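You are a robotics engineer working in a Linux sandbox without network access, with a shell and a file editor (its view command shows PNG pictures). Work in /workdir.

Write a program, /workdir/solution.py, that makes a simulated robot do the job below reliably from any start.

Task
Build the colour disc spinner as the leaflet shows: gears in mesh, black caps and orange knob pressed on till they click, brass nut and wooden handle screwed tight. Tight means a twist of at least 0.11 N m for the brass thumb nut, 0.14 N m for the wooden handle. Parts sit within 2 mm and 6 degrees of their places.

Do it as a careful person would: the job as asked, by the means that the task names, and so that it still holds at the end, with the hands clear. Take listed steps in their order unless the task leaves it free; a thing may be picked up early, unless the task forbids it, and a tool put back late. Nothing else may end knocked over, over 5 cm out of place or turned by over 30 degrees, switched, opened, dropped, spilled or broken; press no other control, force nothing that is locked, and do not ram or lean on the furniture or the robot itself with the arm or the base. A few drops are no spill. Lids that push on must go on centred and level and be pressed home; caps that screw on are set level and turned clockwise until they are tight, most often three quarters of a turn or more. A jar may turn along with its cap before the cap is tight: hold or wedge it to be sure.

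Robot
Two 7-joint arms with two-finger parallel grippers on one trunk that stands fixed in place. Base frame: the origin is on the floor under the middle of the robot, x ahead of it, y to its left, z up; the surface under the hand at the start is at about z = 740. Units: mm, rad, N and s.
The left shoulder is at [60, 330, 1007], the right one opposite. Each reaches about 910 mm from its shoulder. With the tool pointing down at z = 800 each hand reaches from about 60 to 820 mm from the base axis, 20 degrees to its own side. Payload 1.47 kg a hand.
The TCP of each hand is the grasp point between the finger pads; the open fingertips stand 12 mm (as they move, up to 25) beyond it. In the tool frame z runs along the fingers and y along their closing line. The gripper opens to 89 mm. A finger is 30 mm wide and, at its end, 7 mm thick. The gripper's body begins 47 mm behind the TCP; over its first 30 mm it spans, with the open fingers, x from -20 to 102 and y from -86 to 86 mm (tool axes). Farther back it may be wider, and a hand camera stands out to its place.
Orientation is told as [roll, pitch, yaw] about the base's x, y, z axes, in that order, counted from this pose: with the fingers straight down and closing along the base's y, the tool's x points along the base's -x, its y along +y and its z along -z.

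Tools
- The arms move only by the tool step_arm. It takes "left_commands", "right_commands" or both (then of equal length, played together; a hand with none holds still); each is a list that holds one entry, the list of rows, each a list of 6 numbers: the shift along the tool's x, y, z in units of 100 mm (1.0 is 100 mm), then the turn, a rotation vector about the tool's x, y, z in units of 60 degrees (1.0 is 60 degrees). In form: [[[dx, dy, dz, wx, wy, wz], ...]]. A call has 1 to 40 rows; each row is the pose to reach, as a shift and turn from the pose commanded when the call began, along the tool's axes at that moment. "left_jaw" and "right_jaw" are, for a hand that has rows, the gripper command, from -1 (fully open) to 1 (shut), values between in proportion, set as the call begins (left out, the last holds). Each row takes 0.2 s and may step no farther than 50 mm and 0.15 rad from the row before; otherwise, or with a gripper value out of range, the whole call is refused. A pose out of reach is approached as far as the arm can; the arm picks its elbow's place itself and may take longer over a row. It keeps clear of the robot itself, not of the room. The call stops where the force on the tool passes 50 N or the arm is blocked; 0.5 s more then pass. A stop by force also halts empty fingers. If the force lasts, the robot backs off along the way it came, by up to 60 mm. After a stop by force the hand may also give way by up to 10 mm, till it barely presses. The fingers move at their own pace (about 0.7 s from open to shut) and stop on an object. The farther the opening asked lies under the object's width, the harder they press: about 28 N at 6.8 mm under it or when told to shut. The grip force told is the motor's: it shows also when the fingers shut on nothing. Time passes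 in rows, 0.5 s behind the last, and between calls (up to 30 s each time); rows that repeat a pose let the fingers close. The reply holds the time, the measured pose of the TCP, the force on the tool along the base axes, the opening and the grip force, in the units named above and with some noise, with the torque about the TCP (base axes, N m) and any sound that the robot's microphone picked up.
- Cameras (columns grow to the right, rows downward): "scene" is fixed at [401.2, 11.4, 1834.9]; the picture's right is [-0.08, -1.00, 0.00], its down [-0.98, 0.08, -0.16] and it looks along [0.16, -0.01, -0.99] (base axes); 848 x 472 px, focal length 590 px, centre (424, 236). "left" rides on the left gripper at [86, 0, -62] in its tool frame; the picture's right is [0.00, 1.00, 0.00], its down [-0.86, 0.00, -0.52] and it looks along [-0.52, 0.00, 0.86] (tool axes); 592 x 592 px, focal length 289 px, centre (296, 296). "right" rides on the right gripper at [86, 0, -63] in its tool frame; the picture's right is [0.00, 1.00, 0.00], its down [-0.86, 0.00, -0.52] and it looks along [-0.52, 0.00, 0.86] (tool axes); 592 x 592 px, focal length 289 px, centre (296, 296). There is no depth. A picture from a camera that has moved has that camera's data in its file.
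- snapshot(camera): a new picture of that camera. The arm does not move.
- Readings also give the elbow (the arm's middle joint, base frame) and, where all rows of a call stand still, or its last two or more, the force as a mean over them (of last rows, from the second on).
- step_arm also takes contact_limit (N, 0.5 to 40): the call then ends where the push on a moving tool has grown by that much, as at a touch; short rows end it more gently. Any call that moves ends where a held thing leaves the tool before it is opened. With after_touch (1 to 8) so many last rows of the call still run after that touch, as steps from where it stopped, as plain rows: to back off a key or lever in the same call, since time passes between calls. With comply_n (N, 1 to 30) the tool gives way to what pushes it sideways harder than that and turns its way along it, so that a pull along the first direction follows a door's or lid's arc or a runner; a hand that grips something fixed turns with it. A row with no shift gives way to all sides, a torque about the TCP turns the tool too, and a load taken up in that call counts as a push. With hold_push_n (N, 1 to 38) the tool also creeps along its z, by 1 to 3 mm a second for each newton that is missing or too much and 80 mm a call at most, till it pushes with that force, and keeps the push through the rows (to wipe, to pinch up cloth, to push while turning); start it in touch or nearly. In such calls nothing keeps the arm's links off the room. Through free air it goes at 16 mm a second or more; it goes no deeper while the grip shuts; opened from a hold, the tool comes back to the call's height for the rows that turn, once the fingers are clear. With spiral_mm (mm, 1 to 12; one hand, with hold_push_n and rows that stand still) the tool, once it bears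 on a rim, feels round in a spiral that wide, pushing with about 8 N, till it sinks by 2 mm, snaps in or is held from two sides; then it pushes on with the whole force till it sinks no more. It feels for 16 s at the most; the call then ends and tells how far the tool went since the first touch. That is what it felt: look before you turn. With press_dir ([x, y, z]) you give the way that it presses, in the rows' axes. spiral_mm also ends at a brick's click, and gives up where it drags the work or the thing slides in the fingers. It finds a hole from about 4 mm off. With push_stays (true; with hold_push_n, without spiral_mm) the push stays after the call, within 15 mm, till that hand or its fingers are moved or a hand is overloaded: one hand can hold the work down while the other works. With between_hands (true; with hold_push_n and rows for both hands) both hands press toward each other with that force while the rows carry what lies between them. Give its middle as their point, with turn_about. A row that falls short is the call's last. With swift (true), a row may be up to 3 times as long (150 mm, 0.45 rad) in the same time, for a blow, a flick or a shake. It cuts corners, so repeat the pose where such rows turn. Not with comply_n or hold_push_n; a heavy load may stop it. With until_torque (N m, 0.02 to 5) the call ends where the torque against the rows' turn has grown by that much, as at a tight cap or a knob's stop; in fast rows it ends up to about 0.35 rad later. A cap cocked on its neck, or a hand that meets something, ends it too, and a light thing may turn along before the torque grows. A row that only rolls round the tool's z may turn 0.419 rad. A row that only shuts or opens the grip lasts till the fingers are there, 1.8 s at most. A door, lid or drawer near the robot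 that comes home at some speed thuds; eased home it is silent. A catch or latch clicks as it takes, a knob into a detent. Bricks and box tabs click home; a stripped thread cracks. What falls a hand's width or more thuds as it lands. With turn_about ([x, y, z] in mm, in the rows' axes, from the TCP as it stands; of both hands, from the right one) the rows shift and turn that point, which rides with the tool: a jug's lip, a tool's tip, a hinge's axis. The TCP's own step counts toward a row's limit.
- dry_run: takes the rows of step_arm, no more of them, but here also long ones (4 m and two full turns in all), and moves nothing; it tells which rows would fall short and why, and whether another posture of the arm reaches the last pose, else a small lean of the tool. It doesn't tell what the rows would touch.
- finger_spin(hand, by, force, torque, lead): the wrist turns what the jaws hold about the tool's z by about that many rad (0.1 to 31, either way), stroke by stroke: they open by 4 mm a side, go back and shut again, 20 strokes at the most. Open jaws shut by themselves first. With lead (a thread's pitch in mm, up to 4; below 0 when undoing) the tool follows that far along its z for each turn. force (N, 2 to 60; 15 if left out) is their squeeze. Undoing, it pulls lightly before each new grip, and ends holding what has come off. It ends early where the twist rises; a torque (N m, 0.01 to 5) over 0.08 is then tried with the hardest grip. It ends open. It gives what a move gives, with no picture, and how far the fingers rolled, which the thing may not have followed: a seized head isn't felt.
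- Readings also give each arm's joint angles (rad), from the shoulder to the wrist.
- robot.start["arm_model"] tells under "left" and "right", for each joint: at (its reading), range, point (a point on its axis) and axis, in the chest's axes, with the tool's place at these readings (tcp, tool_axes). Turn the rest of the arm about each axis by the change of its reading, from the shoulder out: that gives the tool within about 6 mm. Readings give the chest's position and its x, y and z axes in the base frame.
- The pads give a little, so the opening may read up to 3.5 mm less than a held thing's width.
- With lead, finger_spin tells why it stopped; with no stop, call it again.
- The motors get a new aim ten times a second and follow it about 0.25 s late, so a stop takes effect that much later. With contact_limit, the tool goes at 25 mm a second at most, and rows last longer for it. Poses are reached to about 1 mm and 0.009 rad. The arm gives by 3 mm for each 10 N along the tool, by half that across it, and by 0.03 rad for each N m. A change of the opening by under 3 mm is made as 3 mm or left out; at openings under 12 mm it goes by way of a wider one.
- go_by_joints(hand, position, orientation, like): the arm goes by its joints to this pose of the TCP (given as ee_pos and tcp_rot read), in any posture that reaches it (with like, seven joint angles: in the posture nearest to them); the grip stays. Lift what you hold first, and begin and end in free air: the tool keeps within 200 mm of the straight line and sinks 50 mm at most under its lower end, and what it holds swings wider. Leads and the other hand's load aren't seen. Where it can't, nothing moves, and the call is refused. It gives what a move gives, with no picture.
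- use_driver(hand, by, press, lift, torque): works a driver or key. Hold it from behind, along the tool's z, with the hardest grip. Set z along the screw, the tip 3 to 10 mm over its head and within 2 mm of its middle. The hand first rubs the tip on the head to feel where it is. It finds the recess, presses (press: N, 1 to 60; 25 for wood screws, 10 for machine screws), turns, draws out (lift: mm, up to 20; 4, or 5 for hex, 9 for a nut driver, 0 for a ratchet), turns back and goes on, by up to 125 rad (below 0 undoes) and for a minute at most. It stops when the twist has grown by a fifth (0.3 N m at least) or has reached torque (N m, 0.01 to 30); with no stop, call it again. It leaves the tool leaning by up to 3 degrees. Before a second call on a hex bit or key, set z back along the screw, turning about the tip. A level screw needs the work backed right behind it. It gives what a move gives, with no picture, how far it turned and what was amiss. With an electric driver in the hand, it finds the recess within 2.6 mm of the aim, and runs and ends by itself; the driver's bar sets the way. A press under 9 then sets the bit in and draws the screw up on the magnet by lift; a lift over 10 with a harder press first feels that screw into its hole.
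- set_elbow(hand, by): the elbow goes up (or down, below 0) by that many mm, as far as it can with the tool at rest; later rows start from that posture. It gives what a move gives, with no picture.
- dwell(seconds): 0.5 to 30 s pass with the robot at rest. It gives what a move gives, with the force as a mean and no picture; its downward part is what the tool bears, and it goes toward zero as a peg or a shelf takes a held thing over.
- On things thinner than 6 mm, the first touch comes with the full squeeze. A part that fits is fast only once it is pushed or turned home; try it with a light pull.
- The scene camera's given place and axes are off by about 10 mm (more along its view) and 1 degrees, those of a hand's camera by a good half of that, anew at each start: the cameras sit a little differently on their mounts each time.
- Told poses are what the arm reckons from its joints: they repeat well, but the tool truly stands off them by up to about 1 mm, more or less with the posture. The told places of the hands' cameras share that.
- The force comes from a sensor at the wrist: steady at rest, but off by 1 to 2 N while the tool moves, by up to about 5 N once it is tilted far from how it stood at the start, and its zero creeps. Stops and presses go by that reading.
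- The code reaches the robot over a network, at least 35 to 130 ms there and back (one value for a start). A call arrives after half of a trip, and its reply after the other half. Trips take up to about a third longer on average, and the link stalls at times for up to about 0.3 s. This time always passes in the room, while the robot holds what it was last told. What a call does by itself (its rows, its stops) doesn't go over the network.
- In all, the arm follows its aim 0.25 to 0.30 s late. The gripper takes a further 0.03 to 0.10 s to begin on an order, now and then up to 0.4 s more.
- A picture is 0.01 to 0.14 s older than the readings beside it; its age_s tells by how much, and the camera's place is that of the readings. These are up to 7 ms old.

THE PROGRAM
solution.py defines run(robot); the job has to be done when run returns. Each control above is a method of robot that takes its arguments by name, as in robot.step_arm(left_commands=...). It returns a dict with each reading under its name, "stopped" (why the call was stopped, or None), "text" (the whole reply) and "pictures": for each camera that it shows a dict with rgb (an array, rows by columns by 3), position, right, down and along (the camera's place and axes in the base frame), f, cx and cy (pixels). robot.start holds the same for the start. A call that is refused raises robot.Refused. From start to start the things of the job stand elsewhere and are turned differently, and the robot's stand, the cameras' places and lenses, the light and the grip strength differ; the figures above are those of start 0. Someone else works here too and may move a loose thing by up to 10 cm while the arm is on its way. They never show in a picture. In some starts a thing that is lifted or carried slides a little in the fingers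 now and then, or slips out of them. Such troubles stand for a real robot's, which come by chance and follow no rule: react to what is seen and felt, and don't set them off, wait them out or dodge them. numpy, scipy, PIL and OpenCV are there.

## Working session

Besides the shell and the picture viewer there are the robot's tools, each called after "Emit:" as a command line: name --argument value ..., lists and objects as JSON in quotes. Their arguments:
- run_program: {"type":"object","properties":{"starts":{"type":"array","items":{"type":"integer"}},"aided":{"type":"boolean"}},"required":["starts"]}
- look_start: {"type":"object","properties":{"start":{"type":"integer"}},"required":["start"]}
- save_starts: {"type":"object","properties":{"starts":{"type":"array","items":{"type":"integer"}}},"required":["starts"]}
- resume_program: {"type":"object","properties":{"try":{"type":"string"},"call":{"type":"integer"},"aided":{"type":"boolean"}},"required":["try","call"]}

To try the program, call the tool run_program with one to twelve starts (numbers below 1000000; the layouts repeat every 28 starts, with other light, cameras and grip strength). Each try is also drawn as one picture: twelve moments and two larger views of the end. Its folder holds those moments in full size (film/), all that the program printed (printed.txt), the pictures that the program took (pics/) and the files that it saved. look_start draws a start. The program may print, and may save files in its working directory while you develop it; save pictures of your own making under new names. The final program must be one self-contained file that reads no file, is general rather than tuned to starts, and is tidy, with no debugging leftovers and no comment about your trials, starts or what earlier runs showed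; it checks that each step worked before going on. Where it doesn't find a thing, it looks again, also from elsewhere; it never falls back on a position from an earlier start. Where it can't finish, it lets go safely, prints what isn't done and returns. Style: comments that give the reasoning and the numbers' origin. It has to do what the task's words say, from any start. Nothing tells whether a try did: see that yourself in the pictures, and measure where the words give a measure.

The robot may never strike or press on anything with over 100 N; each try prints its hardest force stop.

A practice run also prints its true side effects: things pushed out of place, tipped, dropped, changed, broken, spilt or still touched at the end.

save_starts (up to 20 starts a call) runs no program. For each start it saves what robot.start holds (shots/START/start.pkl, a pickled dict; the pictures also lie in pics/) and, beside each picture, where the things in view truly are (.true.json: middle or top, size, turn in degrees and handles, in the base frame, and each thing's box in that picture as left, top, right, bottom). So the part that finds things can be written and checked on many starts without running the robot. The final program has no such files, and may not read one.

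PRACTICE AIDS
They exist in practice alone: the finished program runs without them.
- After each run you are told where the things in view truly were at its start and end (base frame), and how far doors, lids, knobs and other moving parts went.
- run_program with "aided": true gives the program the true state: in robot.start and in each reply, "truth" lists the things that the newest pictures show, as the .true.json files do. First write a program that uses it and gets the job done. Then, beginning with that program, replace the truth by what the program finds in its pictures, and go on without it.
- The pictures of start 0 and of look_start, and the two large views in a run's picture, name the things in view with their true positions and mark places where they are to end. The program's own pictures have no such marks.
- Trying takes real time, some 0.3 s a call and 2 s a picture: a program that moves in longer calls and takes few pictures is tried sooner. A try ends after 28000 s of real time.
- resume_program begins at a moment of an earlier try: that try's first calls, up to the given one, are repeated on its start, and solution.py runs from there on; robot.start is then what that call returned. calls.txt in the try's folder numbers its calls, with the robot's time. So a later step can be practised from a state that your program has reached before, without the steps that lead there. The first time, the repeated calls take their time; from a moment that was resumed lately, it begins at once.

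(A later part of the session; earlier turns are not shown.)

```bash
cd /workdir; cat src/55_*.py src/60_*.py src/70_*.py
```

```text
# ---------------------------------------------------------------------------------------------
# Keeping clear of things
# ---------------------------------------------------------------------------------------------

WALL = -690.0                    # the wall at the table's right end can be as near as y = -700


def skin(low, high, spacing):
    """Points all over a box's faces."""
    ticks = [np.linspace(a, b, int(np.ceil((b - a) / spacing)) + 1) for a, b in zip(low, high)]
    points = np.stack(np.meshgrid(*ticks), -1).reshape(-1, 3)
    return points[((points == low) | (points == high)).any(1)]


@cache
def hand_cloud(gap):
    """Patches of points on the gripper, its camera and the wrist, in the tool frame."""
    boxes = gripper_boxes(gap)
    cloud = [skin(low, high, 4 if high[2] > -10 else 7 if low[2] > -60 else 12)
             for low, high in zip(boxes.low, boxes.high)]
    return cloud + [skin(vec(38, -25, -115), vec(106, 25, -47), 10),
                    skin(vec(-48, -48, -300), vec(48, 48, -160), 16)]


def part_cloud(kind, grip):
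    """The same for a part that is held at the pose grip in the tool frame."""
    if kind is BASE:
        return [grip @ skin(vec(x, -60, 0), vec(x + 58, 60, PLATE), 10) for x in range(-145, 145, 58)]
    return [grip @ kind.shape.hull]


def clearance(pose, cloud, things, enough=20.0):
    """The least distance from a cloud at this pose to the table, the wall and these things, if
    it is under enough."""
    patches = [pose @ points for points in cloud]
    low, high = np.array([p.min(0) for p in patches]), np.array([p.max(0) for p in patches])
    least = min(enough, low[:, 2].min() - TABLE, low[:, 1].min() - WALL)
    for thing in things:
        for i in np.flatnonzero(thing.distance((low + high) / 2) - norm(high - low) / 2 < least):
            least = min(least, thing.distance(patches[i]).min())
    return least


def near(things, spot, reach=330):
    return [t for t in things if t.distance(spot) < reach]


def lowest(pose, cloud):
    """How high the lowest point of a cloud at this pose is over the table."""
    return min((pose @ points)[:, 2].min() for points in cloud) - TABLE


def route(hand, goal, cloud, things, floor):
    """A path through free air: straight if that is clear, else up, over and down, as low as may
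    be, and drawing back from the leaflet to turn. A long way is flown at least floor mm over the
    table. None if there is no path."""
    start, wrist = hand.aim, hand.reading("joint angles")[6]
    margin = min(clearance(p, cloud, things, 13) for p in (start, goal)) - 1
    lacks = [max(floor - lowest(p, cloud), 0) * (norm(flat(goal.p - start.p)) > 80)
             for p in (start, goal)]
    level = max(start.p[2] + lacks[0], goal.p[2] + lacks[1])
    backs = [(0 * X, 0 * X), (flat(goal.p - start.p), 0 * X)]
    backs += [(-a * X, -b * X) for a, b in ((70, 0), (0, 70), (70, 70), (150, 0), (0, 150), (150, 150))]
    plans = [] if any(lacks) else [(start, goal, *backs[0])]
    plans += [(*(Pose(at_height(p.p, level + rise), p.R) for p in (start, goal)), *back)
              for rise in (0, 25, 55, 100) for back in backs]
    for up, over, first, last in plans:
        stops = [start, up, up.shifted(first), over.shifted(last), over, goal]
        legs = [(a, b, wrist if i == 2 else None) for i, (a, b) in enumerate(zip(stops, stops[1:]))
                if i == 2 or norm(a.p - b.p) > 1]
        fine = [p for a, b, w in legs for p in hand.path(a, b, 15, w)]
        if (all(hand.strain(p)[0] < max(644, hand.strain(start)[0] + 1) for p in fine)
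                and all(clearance(p, cloud, near(things, p.p), margin) >= margin for p in fine)):
            # The arm lags by a row and would cut corners, so it rests for a row at each.
            return [p for a, b, w in legs for p in hand.path(a, b, 30 if w is None else 48, w) + [b]]
    return None


# ---------------------------------------------------------------------------------------------
# Choosing how to take a part
# ---------------------------------------------------------------------------------------------

STEEPEST = -70 * DEG             # at a lean beyond this the gripper's body nears the table


class Hold:
    """How a part sits between the pads, and what can be done with it so.
    grip: the part's pose in the tool frame. lean: the hand's lean to set it down at; None if it
    can go straight onto the base. cost: 10 for each time it is still to be set down, and less
    than that for a poor hold."""

    def __init__(self, grip, width, lean, cost):
        self.grip, self.width, self.lean, self.cost = grip, width, lean, cost


def set_down(kind, grip, width, slant):
    """The lean at which to set down a part whose top points slant away from the tool's back,
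    toward the camera, and how often it is then to be set down in all. None if no lean will do."""
    topples = np.arctan2(kind.footprint[1], kind.height / 2)        # the tilt at which it falls over
    lying = kind.tilts[1] * DEG if len(kind.tilts) > 1 else np.nan
    for tilt, times in ((0, 1), (lying, 2), (-lying, 2), (np.pi, 3)):
        lean = np.clip(wrap(tilt - slant), STEEPEST, 35 * DEG)
        # Let go within 0.4 of that tilt, it rocks onto its face and stays.
        if abs(wrap(tilt - slant - lean)) < 0.4 * (np.pi / 2 - topples if times == 2 else topples):
            up = attitude(0, lean)[2]
            if (fingertips(width) @ up).min() > (grip @ kind.shape.hull @ up).min() + 1:
                return lean, times
    return None


def fingertips(gap):
    return np.array([(x, s * (gap / 2 + y), pad_end(gap) + 0.8)
                     for x in (-16, 0, 16) for y in (0, 7.5) for s in (1, -1)])


def on_pad(points, width):
    """How far points lie within the pad's outline, whose corners are cut off."""
    x, depth = np.abs(points[..., 0]), pad_end(width) - points[..., 2]
    return np.minimum(np.minimum(15 - x, depth), (depth + 12 - x) / np.sqrt(2))


PAD_PLACES = [(x, depth) for x in (0, -4, 4, -8, 8, -11, 11, -13.5, 13.5)
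              for depth in (0.5, 1.5, 2.5, 3.5, 5, 6.5, 8, 10, 12)]


@cache
def side_holds(kind, degrees):
    """Holds on a part's round side, with its axis at this slant in the plane of the pads."""
    slant, width, holds = degrees * DEG, kind.grip_width, []
    R = turn(-Y * slant) @ DOWN
    length = min(kind.grip_to - kind.grip_from, 24)
    for middle in {kind.grip_to - length / 2, (kind.grip_from + kind.grip_to) / 2}:
        for x, depth in PAD_PLACES:
            grip = Pose(vec(x, 0, pad_end(width) - depth) - R[:, 2] * middle, R)
            within = on_pad(grip @ (np.arange(kind.grip_from + 0.5, kind.grip_to)[:, None] * UP), width)
            contact = np.clip(within / 4, 0, 1).sum()       # mm of line; its outer 4 mm count less
            if contact < 3 or within.max() < 2.4:
                continue
            cost = 20 / min(contact, 20) + abs(x) / 10
            # A part that is screwed on has to lie on the tool's axis.
            if (degrees == 0 and middle - depth - 0.8 > kind.grip_from + 1.5
                    and abs(x) <= (0 if kind in (HANDLE, NUT) else 8)):
                holds.append(Hold(grip, width, None, cost + abs(x) / 4 - middle / 30))
            elif way := set_down(kind, grip, width, slant):
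                holds.append(Hold(grip, width, way[0], cost + 10 * way[1] + 8 * abs(wrap(
                    slant + way[0], np.pi / 2))))
    return holds


def end_holds(kind, lean):
    """Holds on a lying part's two ends."""
    R, holds = turn(-X * np.pi / 2), []
    for x, depth in PAD_PLACES:
        middle = vec(x, 0, pad_end(kind.height) - depth)
        within, up = on_pad(middle, kind.height), attitude(0, lean)[2]
        if within > 1 and (fingertips(kind.height) @ up).min() > middle @ up - kind.grip_width / 2 + 1:
            holds.append(Hold(Pose(middle - R @ kind.middle, R), kind.height, lean, 22 + 6 / min(within, 6)))
    return holds


def ways_to_take(part):
    """(tool pose, hold) for all the ways in which the hand could come at a part from above."""
    kind, poses = part.kind, [part.pose]
    if kind in (WHITE, GREY):                               # either end may go first
        poses.append(part.pose.turned(np.pi * part.pose.R[:, 0], part.middle))
    for pose in poses:
        standing = abs(pose.axis[2]) > 0.9
        level = unit(np.cross(pose.axis, X if standing else UP))
        spins = range(0, 360, 15) if standing else [s + r for s in (0, 180) for r in range(-30, 31, 15)]
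        for spin in spins:
            closing = turn(pose.axis * spin * DEG) @ level
            frame = Pose(pose.p, np.c_[np.cross(closing, pose.axis), closing, pose.axis])
            for degrees in range(-175, 181, 5):
                R = frame.R @ DOWN @ turn(Y * degrees * DEG)
                if R[2, 2] < -np.cos(56 * DEG):
                    yield from ((Pose(frame.p - R @ h.grip.p, R), h) for h in side_holds(kind, degrees))
    if not kind.period and abs(part.pose.axis[2]) < 0.75:
        for pose in (part.pose, part.pose.turned(np.pi * part.pose.R[:, 0], part.middle)):
            down = unit(pose.axis[2] * pose.axis - UP)
            for lean in np.arange(-45, 31, 15) * DEG:
                R = np.c_[np.cross(pose.axis, down), pose.axis, down] @ turn(Y * -lean)
                yield from ((Pose(pose.p - R @ h.grip.p, R), h) for h in end_holds(kind, lean))


def retreat(pose):
    """The way up that runs between the pads."""
    closing = pose.R[:, 1]
    return unit(UP - closing * closing[2])


def choose_grasp(hand, part, things, failed=()):
    """The best (tool pose, hold, opening) to take a part with, or None. failed: tool poses that
    did not work."""
    ways = list(ways_to_take(part))
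    close, around = near(things, part.middle, 70), near(things, part.middle)
    tips = np.array([pose @ fingertips(hold.width + 6) for pose, hold in ways])
    free = np.min([tips[..., 2] - TABLE] + [t.distance(tips) for t in close], (0, 2)) > 0.6
    ranked = []
    for pose, hold in (way for way, ok in zip(ways, free) if ok):
        cost = hold.cost + 4 * angle_between(pose.axis, -UP) ** 2 + 6 * abs(pose.R[2, 1])
        cost += sum(8 for p in failed if np.trace(p.R.T @ pose.R) > 2.85)   # within 22 degrees
        ranked.append((cost, pose, hold))
    best, least = None, np.inf
    for cost, pose, hold in sorted(ranked, key=lambda r: r[0]):
        if cost > least:
            break
        back = retreat(pose)
        if not (hand.reaches(pose) and hand.reaches(pose.shifted(45 * back))
                and clearance(pose, hand_cloud(hold.width + 2), around, 1) > 0.6):
            continue
        for gap in (min(hold.width + extra, WIDE) for extra in (14, 10, 6)):
            # Heights are well known, so the fingers may come near what is below them.
            room = clearance(pose, hand_cloud(gap), around, 1)
            if room > 0.6:
                room = min(clearance(pose.shifted(d * back), hand_cloud(gap), around, 5)
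                           for d in (4.5, 15, 30, 45))
            total = cost + 0.4 * (5 - room) ** 2 + max(hand.strain(pose)[1] - 120 * DEG, 0)
            if room > 1.2 and total < least:
                best, least = (pose, hold, gap), total
    return best


# ---------------------------------------------------------------------------------------------
# The table: looking it over and moving above it
# ---------------------------------------------------------------------------------------------

# Where the left hand stands to photograph its half of the table (x, y, yaw in degrees). The right
# hand mirrors that but for the first place, where the wall is too near. From 280 mm up, every
# part is then seen from two or more sides.
SURVEY = [(545, 620, 180), (515, 420, 180), (675, 400, 180), (675, 140, 170), (517, 130, 160),
          (570, -10, 150), (375, 180, 180)]
FURNITURE = [BOARD, BOARD, TRAY, LEAFLET, SHIRT]
CRUISE = 90.0                    # no loose part stands taller: the pinion on a board reaches 78 mm


class Bench:
    """The two hands, and what is known of the things on the table. One hand works at a time."""

    def __init__(self, robot):
        self.link = Link(robot)
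        self.hands = Hand(self.link, "left"), Hand(self.link, "right")
        self.things, self.base, self.surveys = [], None, 0

    @property
    def mounted(self):
        return [t for t in self.things if t.mounted]

    def besides(self, thing):
        return [t for t in self.things if t is not thing]

    def hands_for(self, spot):
        """The hands that can work at a spot, the nearer one first."""
        hands = sorted(self.hands, key=lambda hand: -hand.side * spot[1])
        return hands if abs(spot[1]) < 180 else hands[:1]

    @staticmethod
    def cloud(hand, gap=None):
        """The hand with what it carries, at its present opening and at gap."""
        gaps = {round(g) for g in (hand.gap, gap) if g is not None}
        load = part_cloud(hand.part.kind, hand.hold.grip) if hand.part else []
        return [patch for g in gaps for patch in hand_cloud(g)] + load

    def travel(self, hand, goal, gap=None, floor=CRUISE):
        poses = route(hand, goal, self.cloud(hand, gap), self.things, floor)
        if not poses:
            raise Trouble(f"the {hand.name} hand finds no free way to {goal.p.round()}")
        if stopped := hand.follow(poses, gap):
            raise Trouble(f"the {hand.name} hand was stopped on its way: {stopped}")

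    def park(self, hand):
        rest = Pose([330, 450 * hand.side, 1000], attitude(150 * DEG * hand.side))
        if norm(hand.aim.p - rest.p) > 10:
            self.travel(hand, rest)

    def fly(self, hand, goal, gap=None, floor=CRUISE):
        """Takes a hand to a pose through free air, once the other one is out of the way."""
        self.park(self.hands[hand is self.hands[0]])
        self.travel(hand, goal, gap, floor)

    def rise(self, hand, height):
        """Straight up, till the hand and what it carries are this high over the table."""
        lack = height - lowest(hand.aim, self.cloud(hand))
        return hand.shift(lack * UP, step=15) if lack > 1 else None

    def survey(self):
        """Photographs the whole table and finds anew all that isn't mounted yet. Each further
        survey looks from other places."""
        nudge = [vec(0, 0, 0), vec(-25, 55, -25), vec(-10, -55, -25)][self.surveys % 3]
        views = []
        for hand in self.hands:
            shots = []
            for x, y, yaw in SURVEY[hand.side < 0:]:
                self.fly(hand, Pose((vec(x, y, 930) + nudge) * (1, hand.side, 1),
                                    attitude(yaw * DEG * hand.side, -22 * DEG)), WIDE)
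                shots.append(hand.shoot())
            if hand.mount is MOUNT:
                narrow = []
                for _ in range(2):
                    hand.shift(vec(-20, 50 * hand.side, 20), 24)
                    hand.set_gap(24)
                    narrow.append(hand.shoot())
                hand.mount = calibrate([shots, narrow])
                hand.gains = white_balance([picture for picture, _, _ in shots])
            views += [View(*shot, hand.mount, hand.gains) for shot in shots]
        self.surveys += 1
        if not (self.base and self.refit_base(views, reach=9)):
            self.find_base(views)
        known = [self.base] + self.mounted
        self.things = known + find_flat_things(FURNITURE, views, known)
        wanted = list(KIT)
        for part in self.mounted:
            wanted.remove(part.kind)
        self.things += find_parts(wanted, views, self.things, vec(560, 0, 0), (360, 700))

    def find_base(self, views):
        found = find_flat_things([BASE], views, [])
        if not found:
            raise Trouble("the base is nowhere to be seen")
        if self.base is None:
            self.base = found[0]
        elif self.mounted:       # parts hide the axles that tell its ends apart
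            turned = wrap(found[0].pose.yaw - self.base.pose.yaw, np.pi)
            self.put_base(Pose(found[0].pose.p, turn(UP * turned) @ self.base.pose.R))
        else:
            self.put_base(found[0].pose)

    def put_base(self, pose):
        change = pose @ self.base.pose.inverse()
        for thing in [self.base] + self.mounted:
            thing.pose = change @ thing.pose

    def refit_base(self, views, others=(), reach=3):
        """Fits the base, with all that is on it, to new pictures; tells whether it is still there.
        Its height may give a little, because the tool's told place is off by up to 1 mm."""
        group = Group([(t.kind.shape, self.base.pose.inverse() @ t.pose)
                       for t in [self.base] + self.mounted])
        pose = Pose(at_height(self.base.pose.p, TABLE), turn(UP * self.base.pose.yaw))
        starts = [pose.turned(UP * a) for a in np.arange(-reach, reach + 1, 1.5) / 150]
        pose = search(group, starts, grid((reach, reach, 0), 1), views, 1, others)[0]
        result = fit(group, pose, views, [3, 3, 0.4, 1e-4, 1e-4, 0.05], others=others,
                     slack=0.5 if len(views) > 1 else 0.1)
        if result.score > 0.25:
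            self.put_base(result.pose)
        return result.score > 0.25

    def look_at(self, hand, spot, size, yaw):
        """A close picture of something that reaches size mm from a spot, with the hand's yaw as
        near to this one as the arm and the things around allow."""
        around, cloud = near(self.things, spot), hand_cloud(round(WIDE))
        # Some 45 mm beyond the open fingertips, a small part is in full view and 155 mm away.
        offset = vec(14, 0, -58) * max(1, 0.8 + size / 70)
        options = [(abs(aside) + abs(lean) + 60 * scale, aside, lean, scale)
                   for aside in range(-165, 181, 15) for lean in (0, -15, -30, 15)
                   for scale in (1, 1.35, 1.8)]
        for _, aside, lean, scale in sorted(options):
            R = attitude(yaw + aside * DEG, lean * DEG)
            pose = Pose(spot + R @ offset * scale, R)
            if hand.reaches(pose) and clearance(pose, cloud, around, 15) >= 15:
                self.fly(hand, pose, WIDE)
                return hand.look()
        raise Trouble(f"the {hand.name} hand can't get a close look at {spot.round()}")

    def inspect(self, hand, part):
        """Looks at a loose part from two sides, and from both ends if it lies, as only one of them
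        may have a hole. If it isn't there, it is forgotten."""
        kind, spot = part.kind, part.middle
        if abs(part.pose.axis[2]) < 0.7:
            yaws = bearing(part.pose.axis) + vec(0, np.pi)
        else:
            yaws = hand.azimuth(spot) + vec(125, 235) * DEG
        now = swing_and_yaw(hand.aim.R)[1]
        views = [self.look_at(hand, spot, max(kind.height / 2, kind.footprint[0]), yaw)
                 for yaw in sorted(yaws, key=lambda yaw: abs(wrap(yaw - now)))]
        others = self.besides(part)
        for thing in near(others, spot, 45):          # a grasp may have only a few mm to spare
            if thing.kind in (BOARD, TRAY):
                thing.pose = settle(thing.kind, thing.pose, views, 2.5).pose
        seen = locate(kind, spot, views, others)
        if seen.score < FOUND:
            self.things.remove(part)
            raise Trouble(f"it isn't at {spot.round()} any more")
        part.pose = untwin(kind, seen.pose, views, in_front(others, spot))
        part.score, part.propped = seen.score, seen.propped
```

```bash
cd /workdir; cat src/80_*.py
```

```text
# ---------------------------------------------------------------------------------------------
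# The job
# ---------------------------------------------------------------------------------------------

# The leaflet's steps: the part, its pin (None: the crank pin), and the height of its underside
# over the base's when it is home.
STEPS = [(HANDLE, STUD, PLATE), (GREY, AXLE1, PLATE), (WHITE, AXLE2, PLATE), (WHITE, AXLE3, PLATE),
         (YELLOW, AXLE2, 32), (GREEN, AXLE3, 32), (RED, AXLE1, 42), (CAP, AXLE1, 63),
         (CAP, AXLE2, 63), (KNOB, None, 50.5), (DISC, AXLE3, 79.5), (NUT, AXLE3, 95)]
PIN_NAMES = {STUD: "the stud", AXLE1: "the first axle", AXLE2: "the middle axle",
             AXLE3: "the long axle", None: "the crank pin"}
# Pitch (M8 and M6 threads) and the twist to reach: some 40 % over what the task calls tight.
THREADS = {HANDLE: (1.25, 0.2), NUT: (1.0, 0.16)}
MATES = {GREEN: YELLOW, RED: YELLOW, KNOB: RED, DISC: GREEN}    # whose turn a part has to follow


def upright(grip, spot, yaw, spin=None, period=0.0):
    """The tool pose, near this yaw, that holds a part upright with its underside at a spot and,
    if given, with the part's own yaw at spin (give or take its period)."""
    R = attitude(yaw)
    R = turn(swing(R @ grip.axis, UP)) @ R
    if spin is not None:
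        R = turn(UP * wrap(spin - bearing(R @ grip.R[:, 0]), period)) @ R
    return Pose(spot - R @ grip.p, R)


class Job(Bench):
    def __init__(self, robot):
        super().__init__(robot)
        self.failed = []         # grasps of the present step that did not work
        self.pushes = 0
        self.stuck = None        # a part that is on its pin but not home

    # ---- Taking hold and letting go ----

    def close_on(self, hand, part, pose, hold):
        """Goes down to a grasp, shuts the fingers and checks that the part is between them."""
        if hand.move(pose, step=4, contact_limit=5):
            short = norm(hand.pose.p - pose.p)
            if short > 2:
                self.failed.append(pose)
                raise Trouble(f"the fingers met something {short:.0f} mm short of the grasp")
            hand.shift(0.7 * UP)
        hand.set_gap(0)
        if abs(hand.gap - hold.width) > 3.5:
            self.failed.append(pose)
            gap = hand.gap
            hand.set_gap(min(max(gap, hold.width) + 6, WIDE))
            raise Trouble(f"the fingers shut to {gap:.0f} mm instead of {hold.width:.0f} mm")
        grip = hold.grip.shifted(hand.pose.local(pose.p) * (1, 0, 1))
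        hand.part, hand.hold = part, Hold(grip, hold.width, hold.lean, hold.cost)
        self.things.remove(part)

    def let_go(self, hand, spare=14):
        """Opens the fingers and notes the part where the hand left it."""
        part, hold = hand.part, hand.hold
        part.pose, hand.part = hand.pose @ hold.grip, None
        self.things.append(part)
        hand.set_gap(min(hold.width + spare, WIDE))
        return part

    def stand_down(self, hand, pose, floor=CRUISE):
        """Lowers what the hand carries till the table takes it, at about this pose."""
        self.fly(hand, pose.shifted(30 * UP), floor=floor)
        hand.move(pose.shifted(-8 * UP), step=2.5, contact_limit=3)
        self.check_grip(hand)
        part = self.let_go(hand)
        self.rise(hand, (part.pose @ part.kind.shape.hull)[:, 2].max() - TABLE + 20)

    @staticmethod
    def check_grip(hand):
        if hand.gap < hand.hold.width - 5:
            raise Trouble("it slipped out of the fingers")

    # ---- The base ----

    def carry_base(self):
        """Brings the base to the bare strip in front of the robot, where both hands reach it at
        any yaw. It is taken by its two short axles, which flank its middle."""
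        hand = next((h for h in self.hands if h.part), None) or self.take_base()
        cloud = part_cloud(BASE, Pose([0, 0, 0]))
        places = [Pose([x, 0, TABLE], turn(UP * np.pi / 2)) for x in (370, 345, 320, 295)]
        place = max(places, key=lambda p: clearance(p.shifted(60 * X + 3 * UP), cloud, self.things, 3))
        self.stand_down(hand, place @ hand.hold.grip.inverse(), floor=0)
        self.base.pose = Pose(at_height(self.base.pose.p, TABLE), turn(UP * self.base.pose.yaw))
        if not self.refit_base([hand.look()], reach=9):
            self.survey()

    def take_base(self):
        base, width = self.base, AXLE2 - AXLE1 + 10
        # With the fingertips 43 mm up, the gripper's links pass over the long axle.
        middle = vec((AXLE1 + AXLE2) / 2, 0, 43 + pad_end(width))
        grips = [Pose(middle, attitude(yaw)).inverse() for yaw in (np.pi / 2, -np.pi / 2)]

        def merit(hand, grip):
            pose = base.pose @ grip.inverse()
            return (100 * (hand.reaches(pose) and hand.reaches(pose.shifted(45 * UP)))
                    + clearance(pose, hand_cloud(85), self.besides(base), 25)
                    - hand.strain(pose)[0] / 50 - hand.strain(pose)[1])

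        hand, grip = max(((h, g) for h in self.hands for g in grips), key=lambda way: merit(*way))
        self.fly(hand, (base.pose @ grip.inverse()).shifted(45 * UP), 85)
        if not self.refit_base([hand.look()], reach=6):
            self.survey()
            raise Trouble("it had been moved")
        pose = base.pose @ grip.inverse()
        hand.move(pose.shifted(35 * UP))
        self.close_on(hand, base, pose, Hold(grip, width, None, 0))
        hand.shift(35 * UP, step=7)                   # clear of the boards and of what lies flat
        return hand

    # ---- Loose parts ----

    def pick(self, kind):
        """Takes a loose part of this kind in the best way there is, or makes room for that."""
        parts = [t for t in self.things if t.kind is kind and not t.mounted]
        if not parts:
            self.survey()
            return
        part = self.stuck if self.stuck in parts else min(parts, key=lambda t: t.middle[0])
        hands = self.hands_for(part.middle)
        if part is not self.stuck:
            self.inspect(hands[0], part)
        for hand in hands:
            if grasp := choose_grasp(hand, part, self.things, self.failed):
                return self.take(hand, part, *grasp)
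        self.make_room(hands[0], part)

    def take(self, hand, part, pose, hold, gap):
        back = retreat(pose)
        if part.kind.period:     # the hold doesn't say where the teeth are
            hold = Hold(pose.inverse() @ part.pose, hold.width, hold.lean, hold.cost)
        self.fly(hand, pose.shifted(45 * back), gap)
        seen = refine(part.kind, part.pose, [hand.look()], in_front(self.besides(part), part.middle),
                      part.propped)
        shift = seen.middle - part.middle
        if seen.score < 0.25 or norm(shift) > 4:
            self.failed.append(pose)
            self.stuck = None
            raise Trouble("it doesn't look as expected from over the grasp")
        if not part.propped:     # else one picture can't tell a shift from a rise
            pose = pose.shifted(flat(shift))
        hand.move(pose.shifted(35 * back))
        self.close_on(hand, part, pose, hold)
        hand.shift(45 * back, step=10)
        if part is self.stuck:
            self.stuck = None
            self.rise(hand, TOP[AXLE3] + 10)
        self.check_grip(hand)

    def stage(self, hand):
        """Sets a part down on the bare table, stood up or turned, to be taken anew. The fingers
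        point toward the robot's middle, which keeps the wrist off the table and off its stops."""
        kind, grip = hand.part.kind, hand.hold.grip
        R = attitude(80 * DEG * hand.side, hand.hold.lean)
        cloud = self.cloud(hand, hand.hold.width + 14)
        offset = at_height(R @ (grip @ kind.middle), (grip @ kind.shape.hull @ R[2]).min())
        spots = [vec(x, y * hand.side, TABLE) for y in (260, 310, 360) for x in (370, 325, 280)]

        def room(spot):
            return (min([90] + [t.distance(spot + 8 * UP) for t in self.things]) / 6
                    + clearance(Pose(spot - offset + 15 * UP, R), cloud, self.things, 12))

        self.stand_down(hand, Pose(max(spots, key=room) - offset, R))

    def make_room(self, hand, part):
        """No finger fits beside a part that lies against a board, so the board is pushed 22 mm
        away, with shut fingers on the edge that faces the part. It may move 50 mm in all."""
        boards = [t for t in self.things if t.kind is BOARD and -10 < t.outside(part.middle) < 45]
        if not boards or self.pushes >= 2:
            self.things.remove(part)
            raise Trouble("the fingers can't get at it")
        board = boards[0]
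        local = board.pose.local(part.middle)
        i = np.argmax(np.abs(local[:2]) - BOARD.footprint[:2])
        out, along = board.pose.R[:, i] * np.sign(local[i]), board.pose.R[:, 1 - i]
        edge = board.pose.p + out * BOARD.footprint[i] + UP * (7 + pad_end(0))
        poses = [Pose(edge + out * away + along * aside, attitude(bearing(along) + yaw))
                 for aside in sorted(range(-80, 81, 10), key=abs) for away in (10, 12, 15)
                 for yaw in (0, np.pi)]

        def merit(pose):
            room = min(clearance(pose.shifted(z * UP), hand_cloud(0), near(self.things, pose.p), 4)
                       for z in (0, 20, 45))
            swept = clearance(pose.shifted(-28 * out), hand_cloud(0), self.besides(board), 0)
            return room + swept / 10 - norm(pose.p - edge) / 60 - 10 * (not hand.reaches(pose))

        pose = max(poses, key=merit)
        self.fly(hand, pose.shifted(45 * UP), 0)
        if hand.move(pose, step=3, contact_limit=5) and hand.pose.p[2] > pose.p[2] + 4:
            raise Trouble("the fingers don't fit beside the board")
        self.pushes += 1
        hand.shift(-out * ((pose.p - edge) @ out - 7.5 + 22), step=3, contact_limit=15)
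        hand.shift(3 * out)
        self.rise(hand, CRUISE)
        self.survey()

    # ---- Mounting ----

    def part(self, kind):
        return next(t for t in self.mounted if t.kind is kind)

    def pin(self, x):
        """The top of a pin."""
        if x is None:
            return self.part(RED).pose @ vec(CRANK, 0, 22)
        return self.base.pose @ vec(x, 0, TOP[x])

    def spin(self, kind):
        """The yaw at which a part drops into its mate; None if any will do. Gears mesh when, on
        the line between their axles, one is as far past a tooth as the other is short of a gap."""
        if kind is DISC:
            return self.part(GREEN).pose.yaw
        if kind not in (GREEN, RED):
            return None
        toward = self.base.pose.yaw + np.pi * (kind is RED)
        (mate_teeth, mate_phase), (own_teeth, own_phase) = (
            ((24, 0), (12, np.pi / 12)) if kind is GREEN else ((12, np.pi / 12), (30, 0)))
        past = (toward - self.part(YELLOW).pose.yaw - mate_phase) * mate_teeth
        return toward + np.pi - own_phase + (past - np.pi) / own_teeth

    def over_pin(self, hand, x, z, yaw):
        kind = hand.part.kind
        return upright(hand.hold.grip, at_height(self.pin(x), z), yaw, self.spin(kind), kind.period)

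    def lookout(self, hand, x, yaw):
        """A pose near a pin from which the camera sees its top past the part in the hand."""
        pose = self.over_pin(hand, x, self.pin(x)[2] + 14, yaw)
        pose = pose.shifted(-flat(pose.R[:, 0]) * min(hand.part.kind.footprint[:2]))
        while clearance(pose, self.cloud(hand), self.things, 10) < 10:
            pose = pose.shifted(5 * UP)
        return pose

    def choose_yaw(self, hand, x, z):
        """The hand's yaw that leaves the most room around a pin, with its last joint well off its
        stops. The crank is to point across the base, away from the caps and the handle."""
        cloud = hand_cloud(round(hand.hold.width + 10))
        around = near(self.things, self.pin(x), 200)

        def merit(yaw):
            pose = self.over_pin(hand, x, z + 3, yaw)
            crank = (pose @ hand.hold.grip).R[:, 0] @ self.base.pose.R[:, 0]
            return (clearance(pose, cloud, around, 8) - 100 * (not hand.reaches(pose))
                    - hand.strain(pose)[1] - 5 * abs(crank) * (hand.part.kind is RED))

        return max(np.arange(0, 360, 12) * DEG, key=merit)

    def refit_grip(self, hand, view):
        """Finds how the part sits in the fingers now; it can slide along the pads and turn on them.
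        One picture tells distance poorly, so along the line of sight the part is taken to be where
        the grasp put it, unless it has clearly slid."""
        kind, hold = hand.part.kind, hand.hold
        held, pivot, closing = view.tool @ hold.grip, UP * (kind.grip_to - 4), view.tool.R[:, 1]
        centre = held @ pivot
        across = unit(np.cross(closing, centre - view.camera.p))
        frame = np.c_[across, closing, np.cross(across, closing)]

        def best(starts, spread):
            return max((fit(kind.shape, pose, [view], spread, (2, 1.5, 1), 0.1, frame=frame, pivot=pivot)
                        for pose in starts), key=lambda f: f.score)

        spins = [held.turned(held.axis * a * DEG) for a in ((0, -3, 3) if kind.period else (0,))]
        still = best(spins, [1, 0.2, 0.02, 0.05 if kind.period else 1e-3, 0.004, 0.05 if kind.period else 1e-3])
        starts = [pose.turned(closing * a * DEG, centre) for a in (0, -4, 4, -8, 8) for pose in spins]
        found = search(kind.shape, starts, grid((7, 0, 4), 1) @ frame.T, [view], 4)
        slid = best(found, [2, 0.2, 2, 0.03, 0.03, 0.03])
        steady = (norm(still.pose @ pivot - centre) < 1.3 and still.score > 0.7 * slid.score)
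        result = still if steady else slid
        if result.score < 0.25:
            hold.lean = 0.0
            raise Trouble("it doesn't sit in the fingers as expected")
        hold.grip = view.tool.inverse() @ result.pose

    def refit_mounted(self, part, views, others, heights):
        """Fits the height and turn of a part on its pin. heights: the rises to try."""
        kind = part.kind
        others = in_front(self.besides(part), part.middle) + list(others)
        pitch = TWINS.get(kind, (kind.period, 1))[0]
        spins = np.arange(-pitch / 2, pitch / 2 + 1e-6, 1.2 / kind.footprint[0])
        starts = [part.pose.turned(UP * a) for a in spins]
        found = search(kind.shape, starts, np.outer(heights, UP), views, 2, others, kind.colours)
        spread = [0.3, 0.3, 2 if len(heights) > 1 else 0.1, 0.005, 0.005, 0.1]
        result = max((fit(kind.shape, pose, views, spread, slack=0.1, others=others)
                      for pose in found), key=lambda f: f.score)
        result.pose = untwin(kind, result.pose, views, others)
        return result

    def aim_at(self, hand, x, yaw):
        """Sees the part, the pin and the part's mate in one picture, so that the errors of the
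        arm and the camera mostly cancel."""
        kind = hand.part.kind
        self.fly(hand, self.lookout(hand, x, yaw))
        self.check_grip(hand)
        view = hand.look()
        self.refit_grip(hand, view)
        grip = hand.hold.grip
        if kind in THREADS and (norm(flat(grip.p)) > 1.5 or angle_between(grip.axis, -UP) > 2.5 * DEG):
            hand.hold.lean = 0.0
            raise Trouble("it has slid off the wrist's axis")
        held = [(kind.shape, view.tool @ grip)]
        if not self.refit_base([view], held):
            hand.hold.lean, self.surveys = 0.0, self.surveys
            raise Trouble("the base isn't where it was")
        if kind in MATES:
            mate = self.part(MATES[kind])
            result = self.refit_mounted(mate, [view], held, [0])
            if result.score > 0.25:
                mate.pose = result.pose

    def slide_on(self, hand, x, yaw, z, near_enough):
        """Lowers the part along its pin till its underside is at z. Bores leave 0.2 mm of play and
        the arm lands 0.5 mm off, so where the part catches on an edge, the hand rubs it round in
        widening circles under a push of 4 N, which is too light to drag the base."""
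        for radius in (0.6, 1.1, 1.6, 2.1, None):
            lack = (hand.pose @ hand.hold.grip).p[2] - z
            hand.shift(-(lack + 2) * UP, step=2.5, contact_limit=3)
            self.check_grip(hand)
            height = (hand.pose @ hand.hold.grip).p[2]
            if height - z < near_enough:
                return
            if radius is None:
                raise Trouble(f"it catches {height - z:.0f} mm over its place")
            centred, twist = self.over_pin(hand, x, height, yaw), radius / 12 * bool(hand.part.kind.period)
            hand.play([centred.turned(UP * twist * np.sin(2 * a), self.pin(x)).shifted(radius * heading(a))
                       for a in np.arange(13) * np.pi / 6] + [centred], hold_push_n=4)

    def press(self, hand, snaps):
        """Presses a cap or the knob till it clicks. The pads hold it up to about 20 N; for more
        the shut fingers press on its top."""
        for force in (10, 15):
            if self.link.snaps == snaps:
                hand.play([hand.aim] * 7, hold_push_n=force)
        part = self.let_go(hand, 10)
        if self.link.snaps == snaps:
            top = part.pose @ (UP * part.kind.height)
            self.rise(hand, top[2] - TABLE + 12)
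            hand.move(Pose(top + UP * (pad_end(0) + 6), hand.aim.R), 0)
            hand.set_gap(0)
            hand.shift(-15 * UP, step=2, contact_limit=3)
            for force in (20, 32):
                if self.link.snaps == snaps:
                    hand.play([hand.aim] * 8, hold_push_n=force)
        return part

    def screw(self, hand):
        """Turns the handle or the nut clockwise till the wrist feels the twist that makes it tight."""
        part = hand.part
        lead, torque = THREADS[part.kind]
        part.pose, hand.part = hand.pose @ hand.hold.grip, None     # the strokes end open
        self.things.append(part)
        for _ in range(5):
            stopped = hand.spin(by=28, force=15, torque=torque, lead=lead)
            if "torque asked for" in stopped:
                return part
            if "hold nothing" in stopped:
                break
        hand.set_gap(part.kind.grip_width + 14)
        raise Trouble(f"it didn't get tight ({stopped})")

    def mount(self, hand, x, seat):
        kind = hand.part.kind
        # The long axle would meet the gripper's body, 47 mm behind the TCP, before a short spacer
        # is down. That is let go a little higher, and slides the rest by itself.
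        low = max(TABLE + seat, self.pin(x)[2] + 6 - 47 - hand.hold.grip.p[2])
        yaw = self.choose_yaw(hand, x, low)
        self.aim_at(hand, x, yaw)
        top, snaps = self.pin(x)[2], self.link.snaps
        hand.move(self.over_pin(hand, x, max((hand.aim @ hand.hold.grip).p[2], top + 10), yaw), step=20)
        hand.move(self.over_pin(hand, x, top + 3, yaw), step=8)
        self.slide_on(hand, x, yaw, low, top - low - 3 if kind in THREADS else 3 if kind.bore else 2)
        if kind in THREADS:
            part = self.screw(hand)
        else:
            part = self.press(hand, snaps) if kind.bore else self.let_go(hand, 10)
        self.rise(hand, max(top - TABLE + 8, seat + kind.height + 25))
        self.confirm(hand, part, x, seat)

    def confirm(self, hand, part, x, seat):
        """Checks by eye that the part is on its pin and down on its seat."""
        kind, views = part.kind, [hand.look()]
        yaw = swing_and_yaw(hand.aim.R)[1]
        for aside in (100, -100, None):
            part.pose = Pose(at_height(self.pin(x), TABLE + seat), turn(UP * part.pose.yaw))
            self.refit_base(views[-1:], [(kind.shape, part.pose)])
            home = at_height(self.pin(x), self.base.pose.p[2] + seat)
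            part.pose = Pose(home, part.pose.R)
            result = self.refit_mounted(part, views, (), np.arange(-1, self.pin(x)[2] - home[2] + 3))
            high = result.pose.p[2] - home[2]
            if result.score > 0.3 and abs(high) < 1.5:
                part.pose, part.mounted = Pose(home, turn(UP * result.pose.yaw)), True
                return
            if aside:
                views.append(self.look_at(hand, part.middle, kind.footprint[0], yaw + aside * DEG))
        if result.score > 0.3:
            part.pose, part.propped, self.stuck = result.pose, True, part
            raise Trouble(f"it sits {high:.1f} mm too high")
        self.things.remove(part)
        raise Trouble(f"it isn't to be seen on {PIN_NAMES[x]}")

    # ---- Going through the steps ----

    def attempt(self, name, action):
        """Repeats an action till it reports that its step is done. After any trouble the hands go
        straight up, and the next round starts from what is then known."""
        self.failed, troubles = [], 0
        for _ in range(24):
            try:
                if action():
                    return
            except Trouble as trouble:
                print(f"{name}: {trouble}")
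                troubles += 1
                self.recover()
                if troubles >= 9:
                    break
        raise Trouble(f"{name} could not be done")

    def recover(self):
        for hand in self.hands:
            if hand.part and hand.gap < hand.hold.width - 5:
                hand.part = None
            self.rise(hand, TOP[AXLE3] + 10)

    def ready_base(self):
        if not any(t is self.base for t in self.things) and not any(h.part for h in self.hands):
            self.survey()
        if self.base.pose.p[0] > 400 or any(h.part for h in self.hands):
            self.carry_base()
        return self.base.pose.p[0] <= 400

    def advance(self, kind, x, seat):
        """One round of work on a step: take the part, turn it the right way up, or mount it."""
        hand = next((h for h in self.hands if h.part), None)
        if hand is None:
            self.pick(kind)
        elif hand.hold.lean is not None:
            self.stage(hand)
        else:
            self.mount(hand, x, seat)
            return True
        return False

    def leave(self):
        """Sets down what is still held, and takes the hands away."""
        for hand in self.hands:
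            if hand.part is self.base and hand.part:
                hand.shift(-lowest(hand.aim, self.cloud(hand)) * UP - 5 * UP, step=3, contact_limit=4)
                self.let_go(hand)
            elif hand.part:
                hand.hold.lean = hand.hold.lean or 0.0
                self.stage(hand)
            self.rise(hand, TOP[AXLE3] + 20)
            self.park(hand)


def run(robot):
    job = Job(robot)
    names = [f"{kind.name} on {PIN_NAMES[x]}" for kind, x, _ in STEPS]
    try:
        job.attempt("base", job.ready_base)
        for name, step in zip(names, STEPS):
            job.attempt(name, lambda: job.advance(*step))
        print("The spinner is built.")
    except Trouble as trouble:
        print(f"Stopped: {trouble}. Not done: {', '.join(names[len(job.mounted):])}.")
    try:
        job.leave()
    except Trouble as trouble:
        print(f"The hands could not be put away: {trouble}")
```

```bash
cd /workdir; cat dev/debug.py dev/data.py dev/ed.py dev/py; ls runs | tail -30; ls tmp | head -100
```

```text
# ======== DEV ONLY ========
import pickle, time as _time, traceback
np.set_printoptions(precision=2, suppress=True, linewidth=200)
_D = dict(n=0, calls=0, job=None, log=open('log.txt', 'w'), ctx='')
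def _log(*a):
    j = _D['job']; print(f"[{j.link.readings['time'] if j else 0:6.1f} #{_D['calls']}]", *a, file=_D['log'], flush=True)
_call = Link.call
def call(self, name, **a):
    _D['calls'] += 1
    r = _call(self, name, **a)
    h = a.get('hand') or a.get('camera') or ('left' if 'left_commands' in a else 'right')
    if name == 'snapshot':
        _D['truth'] = r.get('truth'); return r
    s = r.get('stopped') or ''
    notes = [l[:160] for l in r['text'].split('\n') if not l.startswith(('left_', 'right_', 'chest', 'time')) and 'joints allow' not in l and 'stops so far' not in l and l != s and not l.startswith('stopped')]
    opts = {k: v for k, v in a.items() if 'commands' not in k and 'jaw' not in k and k != 'hand'}
    _log('     ', name[:4], h[0], len(a[h + '_commands'][0]) if name == 'step_arm' else '', opts or '', np.array(r[h + '_ee_pos']), np.round(np.array(r[h + '_tcp_rot']) / DEG, 1), 'gap', r[h + '_finger_gap'], 'F', np.array(r[h + '_contact_force']), 'q', np.round(r[h + '_joint angles'], 1), 'E', np.round(r[h + '_elbow'][1:]), 'TOUCH' if 'changed by as much' in s else s[:200], notes or '')
    return r
Link.call = call
def _dump(things): return [(t.kind.name, t.pose.p, t.pose.R, t.mounted, t.propped) for t in things]
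_shoot = Hand.shoot
def shoot(self):
    pic, pose, gap = _shoot(self); j = _D['job']; n = _D['n']; _D['n'] += 1
    d = {k: pic[k] for k in ('f', 'cx', 'cy')}
    d.update(png=cv2.imencode('.png', pic['rgb'])[1], p=pose.p, R=pose.R, gap=gap, hand=self.name, truth=_D.get('truth'), mount=(self.mount.p, self.mount.R), gains=self.gains, ctx=_D['ctx'], things=_dump(j.things), held=self.part and (self.part.kind.name, self.hold.grip.p, self.hold.grip.R), call=_D['calls'])
    pickle.dump(d, open(f'v{n:03d}.pkl', 'wb')); _log('      view', n, _D['ctx'])
    return pic, pose, gap
Hand.shoot = shoot
def _true(t):
    key = {'short white spacer': 'white', 'tall grey spacer': 'grey', 'black cap': 'cap', 'orange knob': 'knob', 'brass nut': 'nut', 'wooden handle': 'handle', 'base': 'spinner base'}.get(t.kind.name, t.kind.name)
    ts = [q for q in _D.get('truth') or [] if key in q['name']]
    if not ts: return ''
    q = min(ts, key=lambda q: norm(t.middle - q['centre']))
    return f"| true d={t.middle - q['centre']} tilt {q['tilt']} yaw {q['yaw']} foot {q['foot_top_z'][0]}"
def _desc(t): return f"{t.kind.name} {t.middle} tilt {t.pose.tilt / DEG:.0f} az {bearing(t.pose.axis) / DEG:.0f} yaw {t.pose.yaw / DEG:.1f} s={t.score:.2f}{' propped' * t.propped}"
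def _wrap(cls, name, before=None, after=None):
    f = getattr(cls, name)
    def g(self, *a, **k):
        old = _D['ctx']; _D['ctx'] = name if name not in ('advance', 'attempt') else old
        if before: _log(name, before(self, *a, **k))
        t = _time.process_time()
        try: r = f(self, *a, **k)
        except Trouble as e:
            _log('  !!', name, e); raise
        finally: _D['ctx'] = old
        if after: _log('  ->', name, after(self, r, *a, **k), f'cpu {_time.process_time() - t:.1f}')
        return r
    setattr(cls, name, g)
_wrap(Job, 'attempt', lambda s, n, a: '=========== ' + n)
_wrap(Bench, 'survey', lambda s: '', lambda s, r: ''.join('\n        ' + _desc(t) for t in s.things) + ''.join(f'\n        mount {h.name} {h.mount.p - MOUNT.p} {turn_vector(h.mount.R @ MOUNT.R.T) / DEG}' for h in s.hands))
_wrap(Bench, 'inspect', lambda s, h, p: _desc(p), lambda s, r, h, p: _desc(p) + _true(p))
_wrap(Job, 'take_base', lambda s: '')
_wrap(Job, 'carry_base', lambda s: '', lambda s, r: _desc(s.base) + _true(s.base))
_wrap(Job, 'take', lambda s, h, p, T, o, g: f"{h.name} {T.p} off-vertical {angle_between(T.axis, -UP) / DEG:.0f} grip {o.grip.p} slant {o.grip.axis} lean {o.lean and round(o.lean / DEG)} cost {o.cost:.1f} gap {g}")
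_wrap(Job, 'stage', lambda s, h: '')
_wrap(Job, 'make_room', lambda s, h, p: _desc(p))
_wrap(Job, 'aim_at', lambda s, h, x, y: f'yaw {y / DEG:.0f} grip {h.hold.grip.p} {h.hold.grip.axis[:2] / DEG} {h.hold.grip.yaw / DEG:.1f} pin {s.pin(x)}', lambda s, r, h, x, y: f'grip {h.hold.grip.p} {h.hold.grip.axis[:2] / DEG} {h.hold.grip.yaw / DEG:.1f} pin {s.pin(x)} base yaw {s.base.pose.yaw / DEG:.2f}' + _true(Thing(h.part.kind, h.pose @ h.hold.grip)))
_wrap(Job, 'slide_on', lambda s, h, x, y, z, n: f'to {z:.1f}', lambda s, r, h, x, y, z, n: f'underside {(h.pose @ h.hold.grip).p} above {(h.pose @ h.hold.grip).p[2] - z:.1f}')
_wrap(Job, 'refit_mounted', None, lambda s, r, p, v, o, hs: f'{p.kind.name} d={r.pose.p - p.pose.p} yaw {p.pose.yaw / DEG:.1f}->{r.pose.yaw / DEG:.1f} s={r.score:.2f} ' + _true(p))
_wrap(Job, 'confirm', lambda s, h, p, x, z: '')
_fit = fit
def fit(shape, pose, views, *a, **k):
    r = _fit(shape, pose, views, *a, **k)
    if isinstance(shape, Group): _log('      basefit', r.pose.p, f'{r.pose.yaw / DEG:.2f} s={r.score:.2f}')
    elif _D['ctx'] == 'aim_at' and 'pivot' in k: _log('      gripfit', (views[0].tool.inverse() @ r.pose).p, (views[0].tool.inverse() @ r.pose).axis[:2] / DEG, f's={r.score:.2f}')
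    elif _D['ctx'] == 'take': _log('      hoverfit', r.pose.p - pose.p, f's={r.score:.2f} weakest {r.weakest:.2f}')
    return r
_init = Job.__init__
def init(self, robot): _init(self, robot); _D['job'] = self
Job.__init__ = init
_run = run
def run(robot):
    try: _run(robot)
    except Exception:
        _log(traceback.format_exc()); raise
    _log('end')
import sys,os,pickle,glob,json,time
os.environ['OPENBLAS_NUM_THREADS']='1'
sys.path.insert(0,'/workdir/dev')
from full import *
np.set_printoptions(precision=2,suppress=True,linewidth=200)
def rundir(k): return glob.glob(f'/workdir/runs/00[678]_start{k}')[0]
def load(f): return pickle.load(open(f,'rb'))
def mk(p,mount,gains=1.0): 
    v=View(p,Pose(p['p'],p['R']),p['gap'],mount,gains); v.raw=p['rgb']; v.hand=p['hand']; v.truth=p.get('truth'); return v
_M='/workdir/tmp/mounts.pkl'
MOUNTS=load(_M) if os.path.exists(_M) else {}
def survey_pics(k,h): return [load(f'{rundir(k)}/s_{h}_{i}.pkl') for i in range(6)]
def survey(k):
    out=[]
    for h in('left','right'):
        ps=survey_pics(k,h)[1:];g=white_balance(ps);out+=[mk(p,MOUNTS[k,h],g) for p in ps]
    return out
def truth0(k): return json.load(open(f'/workdir/shots/{k}/pics/000_scene.true.json'))['things']
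def montage(ims,cols,out='/workdir/tmp/s.png'):
    h=max(m.shape[0] for m in ims);w=max(m.shape[1] for m in ims)
    W=np.zeros(((len(ims)+cols-1)//cols*h,cols*w,3),'u1')
    for i,m in enumerate(ims): W[i//cols*h:i//cols*h+m.shape[0],i%cols*w:i%cols*w+m.shape[1]]=m
    cv2.imwrite(out,W[:,:,::-1])
def crop(v,p,half,size,text=None,pts=None,gamma=1):
    u=v.project(np.array(p,float)); s=size/(2*half)
    A=np.array([[-s,0,size/2+s*u[0]],[0,-s,size/2+s*u[1]]])
    m=cv2.warpAffine(np.asarray(v.raw,'u1'),A,(size,size),flags=cv2.INTER_CUBIC)
    if gamma!=1: m=(255*(m/255.)**gamma).astype('u1')
    if pts is not None:
        for P,col in pts:
            for q in v.project(P)@A[:,:2].T+A[:,2]: cv2.circle(m,(int(round(q[0]*4)),int(round(q[1]*4))),3,col,-1,cv2.LINE_AA,2)
    if text: cv2.putText(m,text,(1,10),0,.38,(0,255,255),1)
    return m
def campose(j): return Pose(j['position'],Rotation.from_matrix(np.array([j['right'],j['down'],j['along']]).T).as_matrix())
def _nom(h):
    ps=survey_pics(0,h); M=[Pose(p['p'],p['R']).inverse()@campose(p) for p in ps]
    return Pose(np.mean([m.p for m in M],0),Rotation.from_matrix([m.R for m in M]).mean().as_matrix())
NOM={h:_nom(h) for h in('left','right')}
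def frompng(f,mount,gap):
    j=json.load(open(f[:-4]+'.json'));h='left' if 'left' in f else 'right';j['rgb']=cv2.imread(f)[:,:,::-1].copy()
    v=View(j,campose(j)@NOM[h].inverse(),gap,mount);v.raw=j['rgb'];v.hand=h;return v
def lastrun(k=None): return sorted(glob.glob('/workdir/runs/*_start'+('*' if k is None else str(k))))[-1]
KINDS={'white':WHITE,'grey':GREY,'cap':CAP,'knob':KNOB,'nut':NUT,'handle':HANDLE,'yellow':YELLOW,'red':RED,'green':GREEN,'rainbow':DISC,'base':BASE}
def kindof(name):
    if 'board' in name: return None
    for k,K in KINDS.items():
        if k in name.split(): return K
def truths(k):
    """truth per thing, last seen in survey"""
    return truth0(k)
TRUTH=load('/workdir/tmp/truths.pkl')
def tr(k,name): return [t for t in TRUTH[k] if name in t['name']]
def kindof(name):
    if 'board' in name: return BOARD
    if 'tray' in name: return TRAY
    if 'shirt' in name: return SHIRT
    if 'leaflet' in name: return LEAFLET
    for k,K in KINDS.items():
        if k in name.split(): return K
def tks(k,K): return [t for t in TRUTH[k] if kindof(t['name']) is K]
def pmap(f,ks):
    from multiprocessing import Pool
    cv2.setNumThreads(1)
    with Pool(2) as p:
        for s in p.imap(f,ks): 
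            if s: print(s,flush=True)
ALLK={K.name:K for K in(*KINDS.values(),BOARD,TRAY,SHIRT,LEAFLET)}
def furn(k): return [Thing(ALLK[n],Pose(p,R)) for n,p,R in load(f'/workdir/tmp/furn{k}.pkl')]
def err(k,t):
    q=min(tks(k,t.kind),key=lambda q:norm(t.middle-q['centre']))
    tl=t.pose.tilt/DEG;e=tl-q['tilt']
    if t.kind in(WHITE,GREY): e=min(tl,180-tl)-min(q['tilt'],180-q['tilt'])
    return norm(t.middle-q['centre']),e,q
def things(f): return [Thing(ALLK[n],Pose(p,R)) for n,p,R in load(f)]
def overlay(t,V,half,size,n=3,text=''):
    c=t.middle;vs=sorted([v for v in V if v.sees(c[None],-5)[0]],key=lambda v:norm(v.camera.p-c))[:n]
    return [crop(v,c,half,size,text,[(t.kind.shape.edges(t.pose,v)[0],(255,0,255))]) for v in (vs*n)[:n]]
class FakeLink:
    readings={f'{h}_{k}':v for h,s in(('left',1),('right',-1)) for k,v in dict(ee_pos=[330,450*s,1000],tcp_rot=[0,0,2.6*s],finger_gap=88.8).items()}
    readings.update({'left_joint angles':[0]*7,'right_joint angles':[0]*7})
FL,FR=Hand(FakeLink,'left'),Hand(FakeLink,'right')
def vload(run,n):
    d=load(f'/workdir/runs/{run}/v{n:03d}.pkl'); d['rgb']=cv2.imdecode(d['png'],1); return d
def vw(run,n,mount=None):
    d=vload(run,n); v=View(d,Pose(d['p'],d['R']),d['gap'],mount or Pose(*d['mount']),d['gains']); v.raw=d['rgb']; v.d=d; v.truth=d['truth']; v.hand=d['hand']; v.ctx=d['ctx']
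    v.things=[]
    for n_,p,R,m,pr in d['things']:
        t=Thing(ALLK[n_],Pose(p,R),1,pr); t.mounted=m; v.things.append(t)
    v.held=d['held'] and (ALLK[d['held'][0]],Pose(*d['held'][1:]))
    return v
def nviews(run): return len(glob.glob(f'/workdir/runs/{run}/v*.pkl'))
def runs(prefix): return sorted((os.path.basename(r) for r in glob.glob(f'/workdir/runs/{prefix}_start*')),key=lambda r:(r[:3],int(r.split('start')[1])))
def full(v,ts=None):
    m=v.raw.copy()
    for sh,P in ts if ts is not None else [(t.kind.shape,t.pose) for t in v.things]+([(v.held[0].shape,v.tool@v.held[1])] if v.held else []):
        if (v.camera.local(P.p))[2]<20: continue
        for q in v.project(sh.edges(P,v)[0]): cv2.circle(m,(int(round(q[0])),int(round(q[1]))),0,(255,0,255),-1)
    return m
def sub(f,a,b,n=1):
    f='/workdir/'+f
    s=open(f).read(); assert a in s,(f,a); open(f,'w').write(s.replace(a,b,n))
def between(f,a,b,new):
    f='/workdir/'+f
    s=open(f).read(); i=s.index(a); j=s.index(b,i+1) if b else len(s); open(f,'w').write(s[:i]+new+s[j:])
#!/bin/bash
cd /workdir; bash dev/build.sh; OPENBLAS_NUM_THREADS=1 PYTHONPATH=/workdir/dev:$PYTHONPATH timeout ${T:-500} python "$@"
007_start14
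007_start15
007_start16
007_start17
007_start18
007_start19
007_start20
007_start21
007_start22
007_start23
008_start24
008_start25
008_start26
008_start27
009_start0
010_start0
011_start0
012_start0
013_start0
014_start0
015_start0
016_start1
016_start14
016_start3
017_start0
017_start1
017_start12
017_start14
017_start3
017_start9
a.png
a.py
all0.pkl
all1.pkl
all10.pkl
all11.pkl
all12.pkl
all13.pkl
all14.pkl
all15.pkl
all16.pkl
all17.pkl
all18.pkl
all19.pkl
all2.pkl
all20.pkl
all21.pkl
all22.pkl
all23.pkl
all24.pkl
all25.pkl
all26.pkl
all27.pkl
all3.pkl
all4.pkl
all5.pkl
all6.pkl
all7.pkl
all8.pkl
all9.pkl
b.png
b.py
ba.py
ba2.py
big0.pkl
big1.pkl
big10.pkl
big11.pkl
big12.pkl
big13.pkl
big14.pkl
big15.pkl
big16.pkl
big17.pkl
big18.pkl
big19.pkl
big2.pkl
big20.pkl
big21.pkl
big22.pkl
big23.pkl
big24.pkl
big25.pkl
big26.pkl
big27.pkl
big3.pkl
big4.pkl
big5.pkl
big6.pkl
big7.pkl
big8.pkl
big9.pkl
c.py
cal.py
cams.py
crop.py
crops.py
d.py
dims.py
dims2.py
e.py
f.py
fing.py
fing2.py
fing3.py
fingfit.pkl
furn0.pkl
furn1.pkl
furn10.pkl
furn11.pkl
furn12.pkl
furn13.pkl
furn14.pkl
furn15.pkl
furn16.pkl
furn17.pkl
furn18.pkl
furn19.pkl
furn2.pkl
furn20.pkl
furn21.pkl
furn22.pkl
furn23.pkl
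furn24.pkl
furn25.pkl
furn26.pkl
furn27.pkl
furn3.pkl
furn4.pkl
furn5.pkl
```

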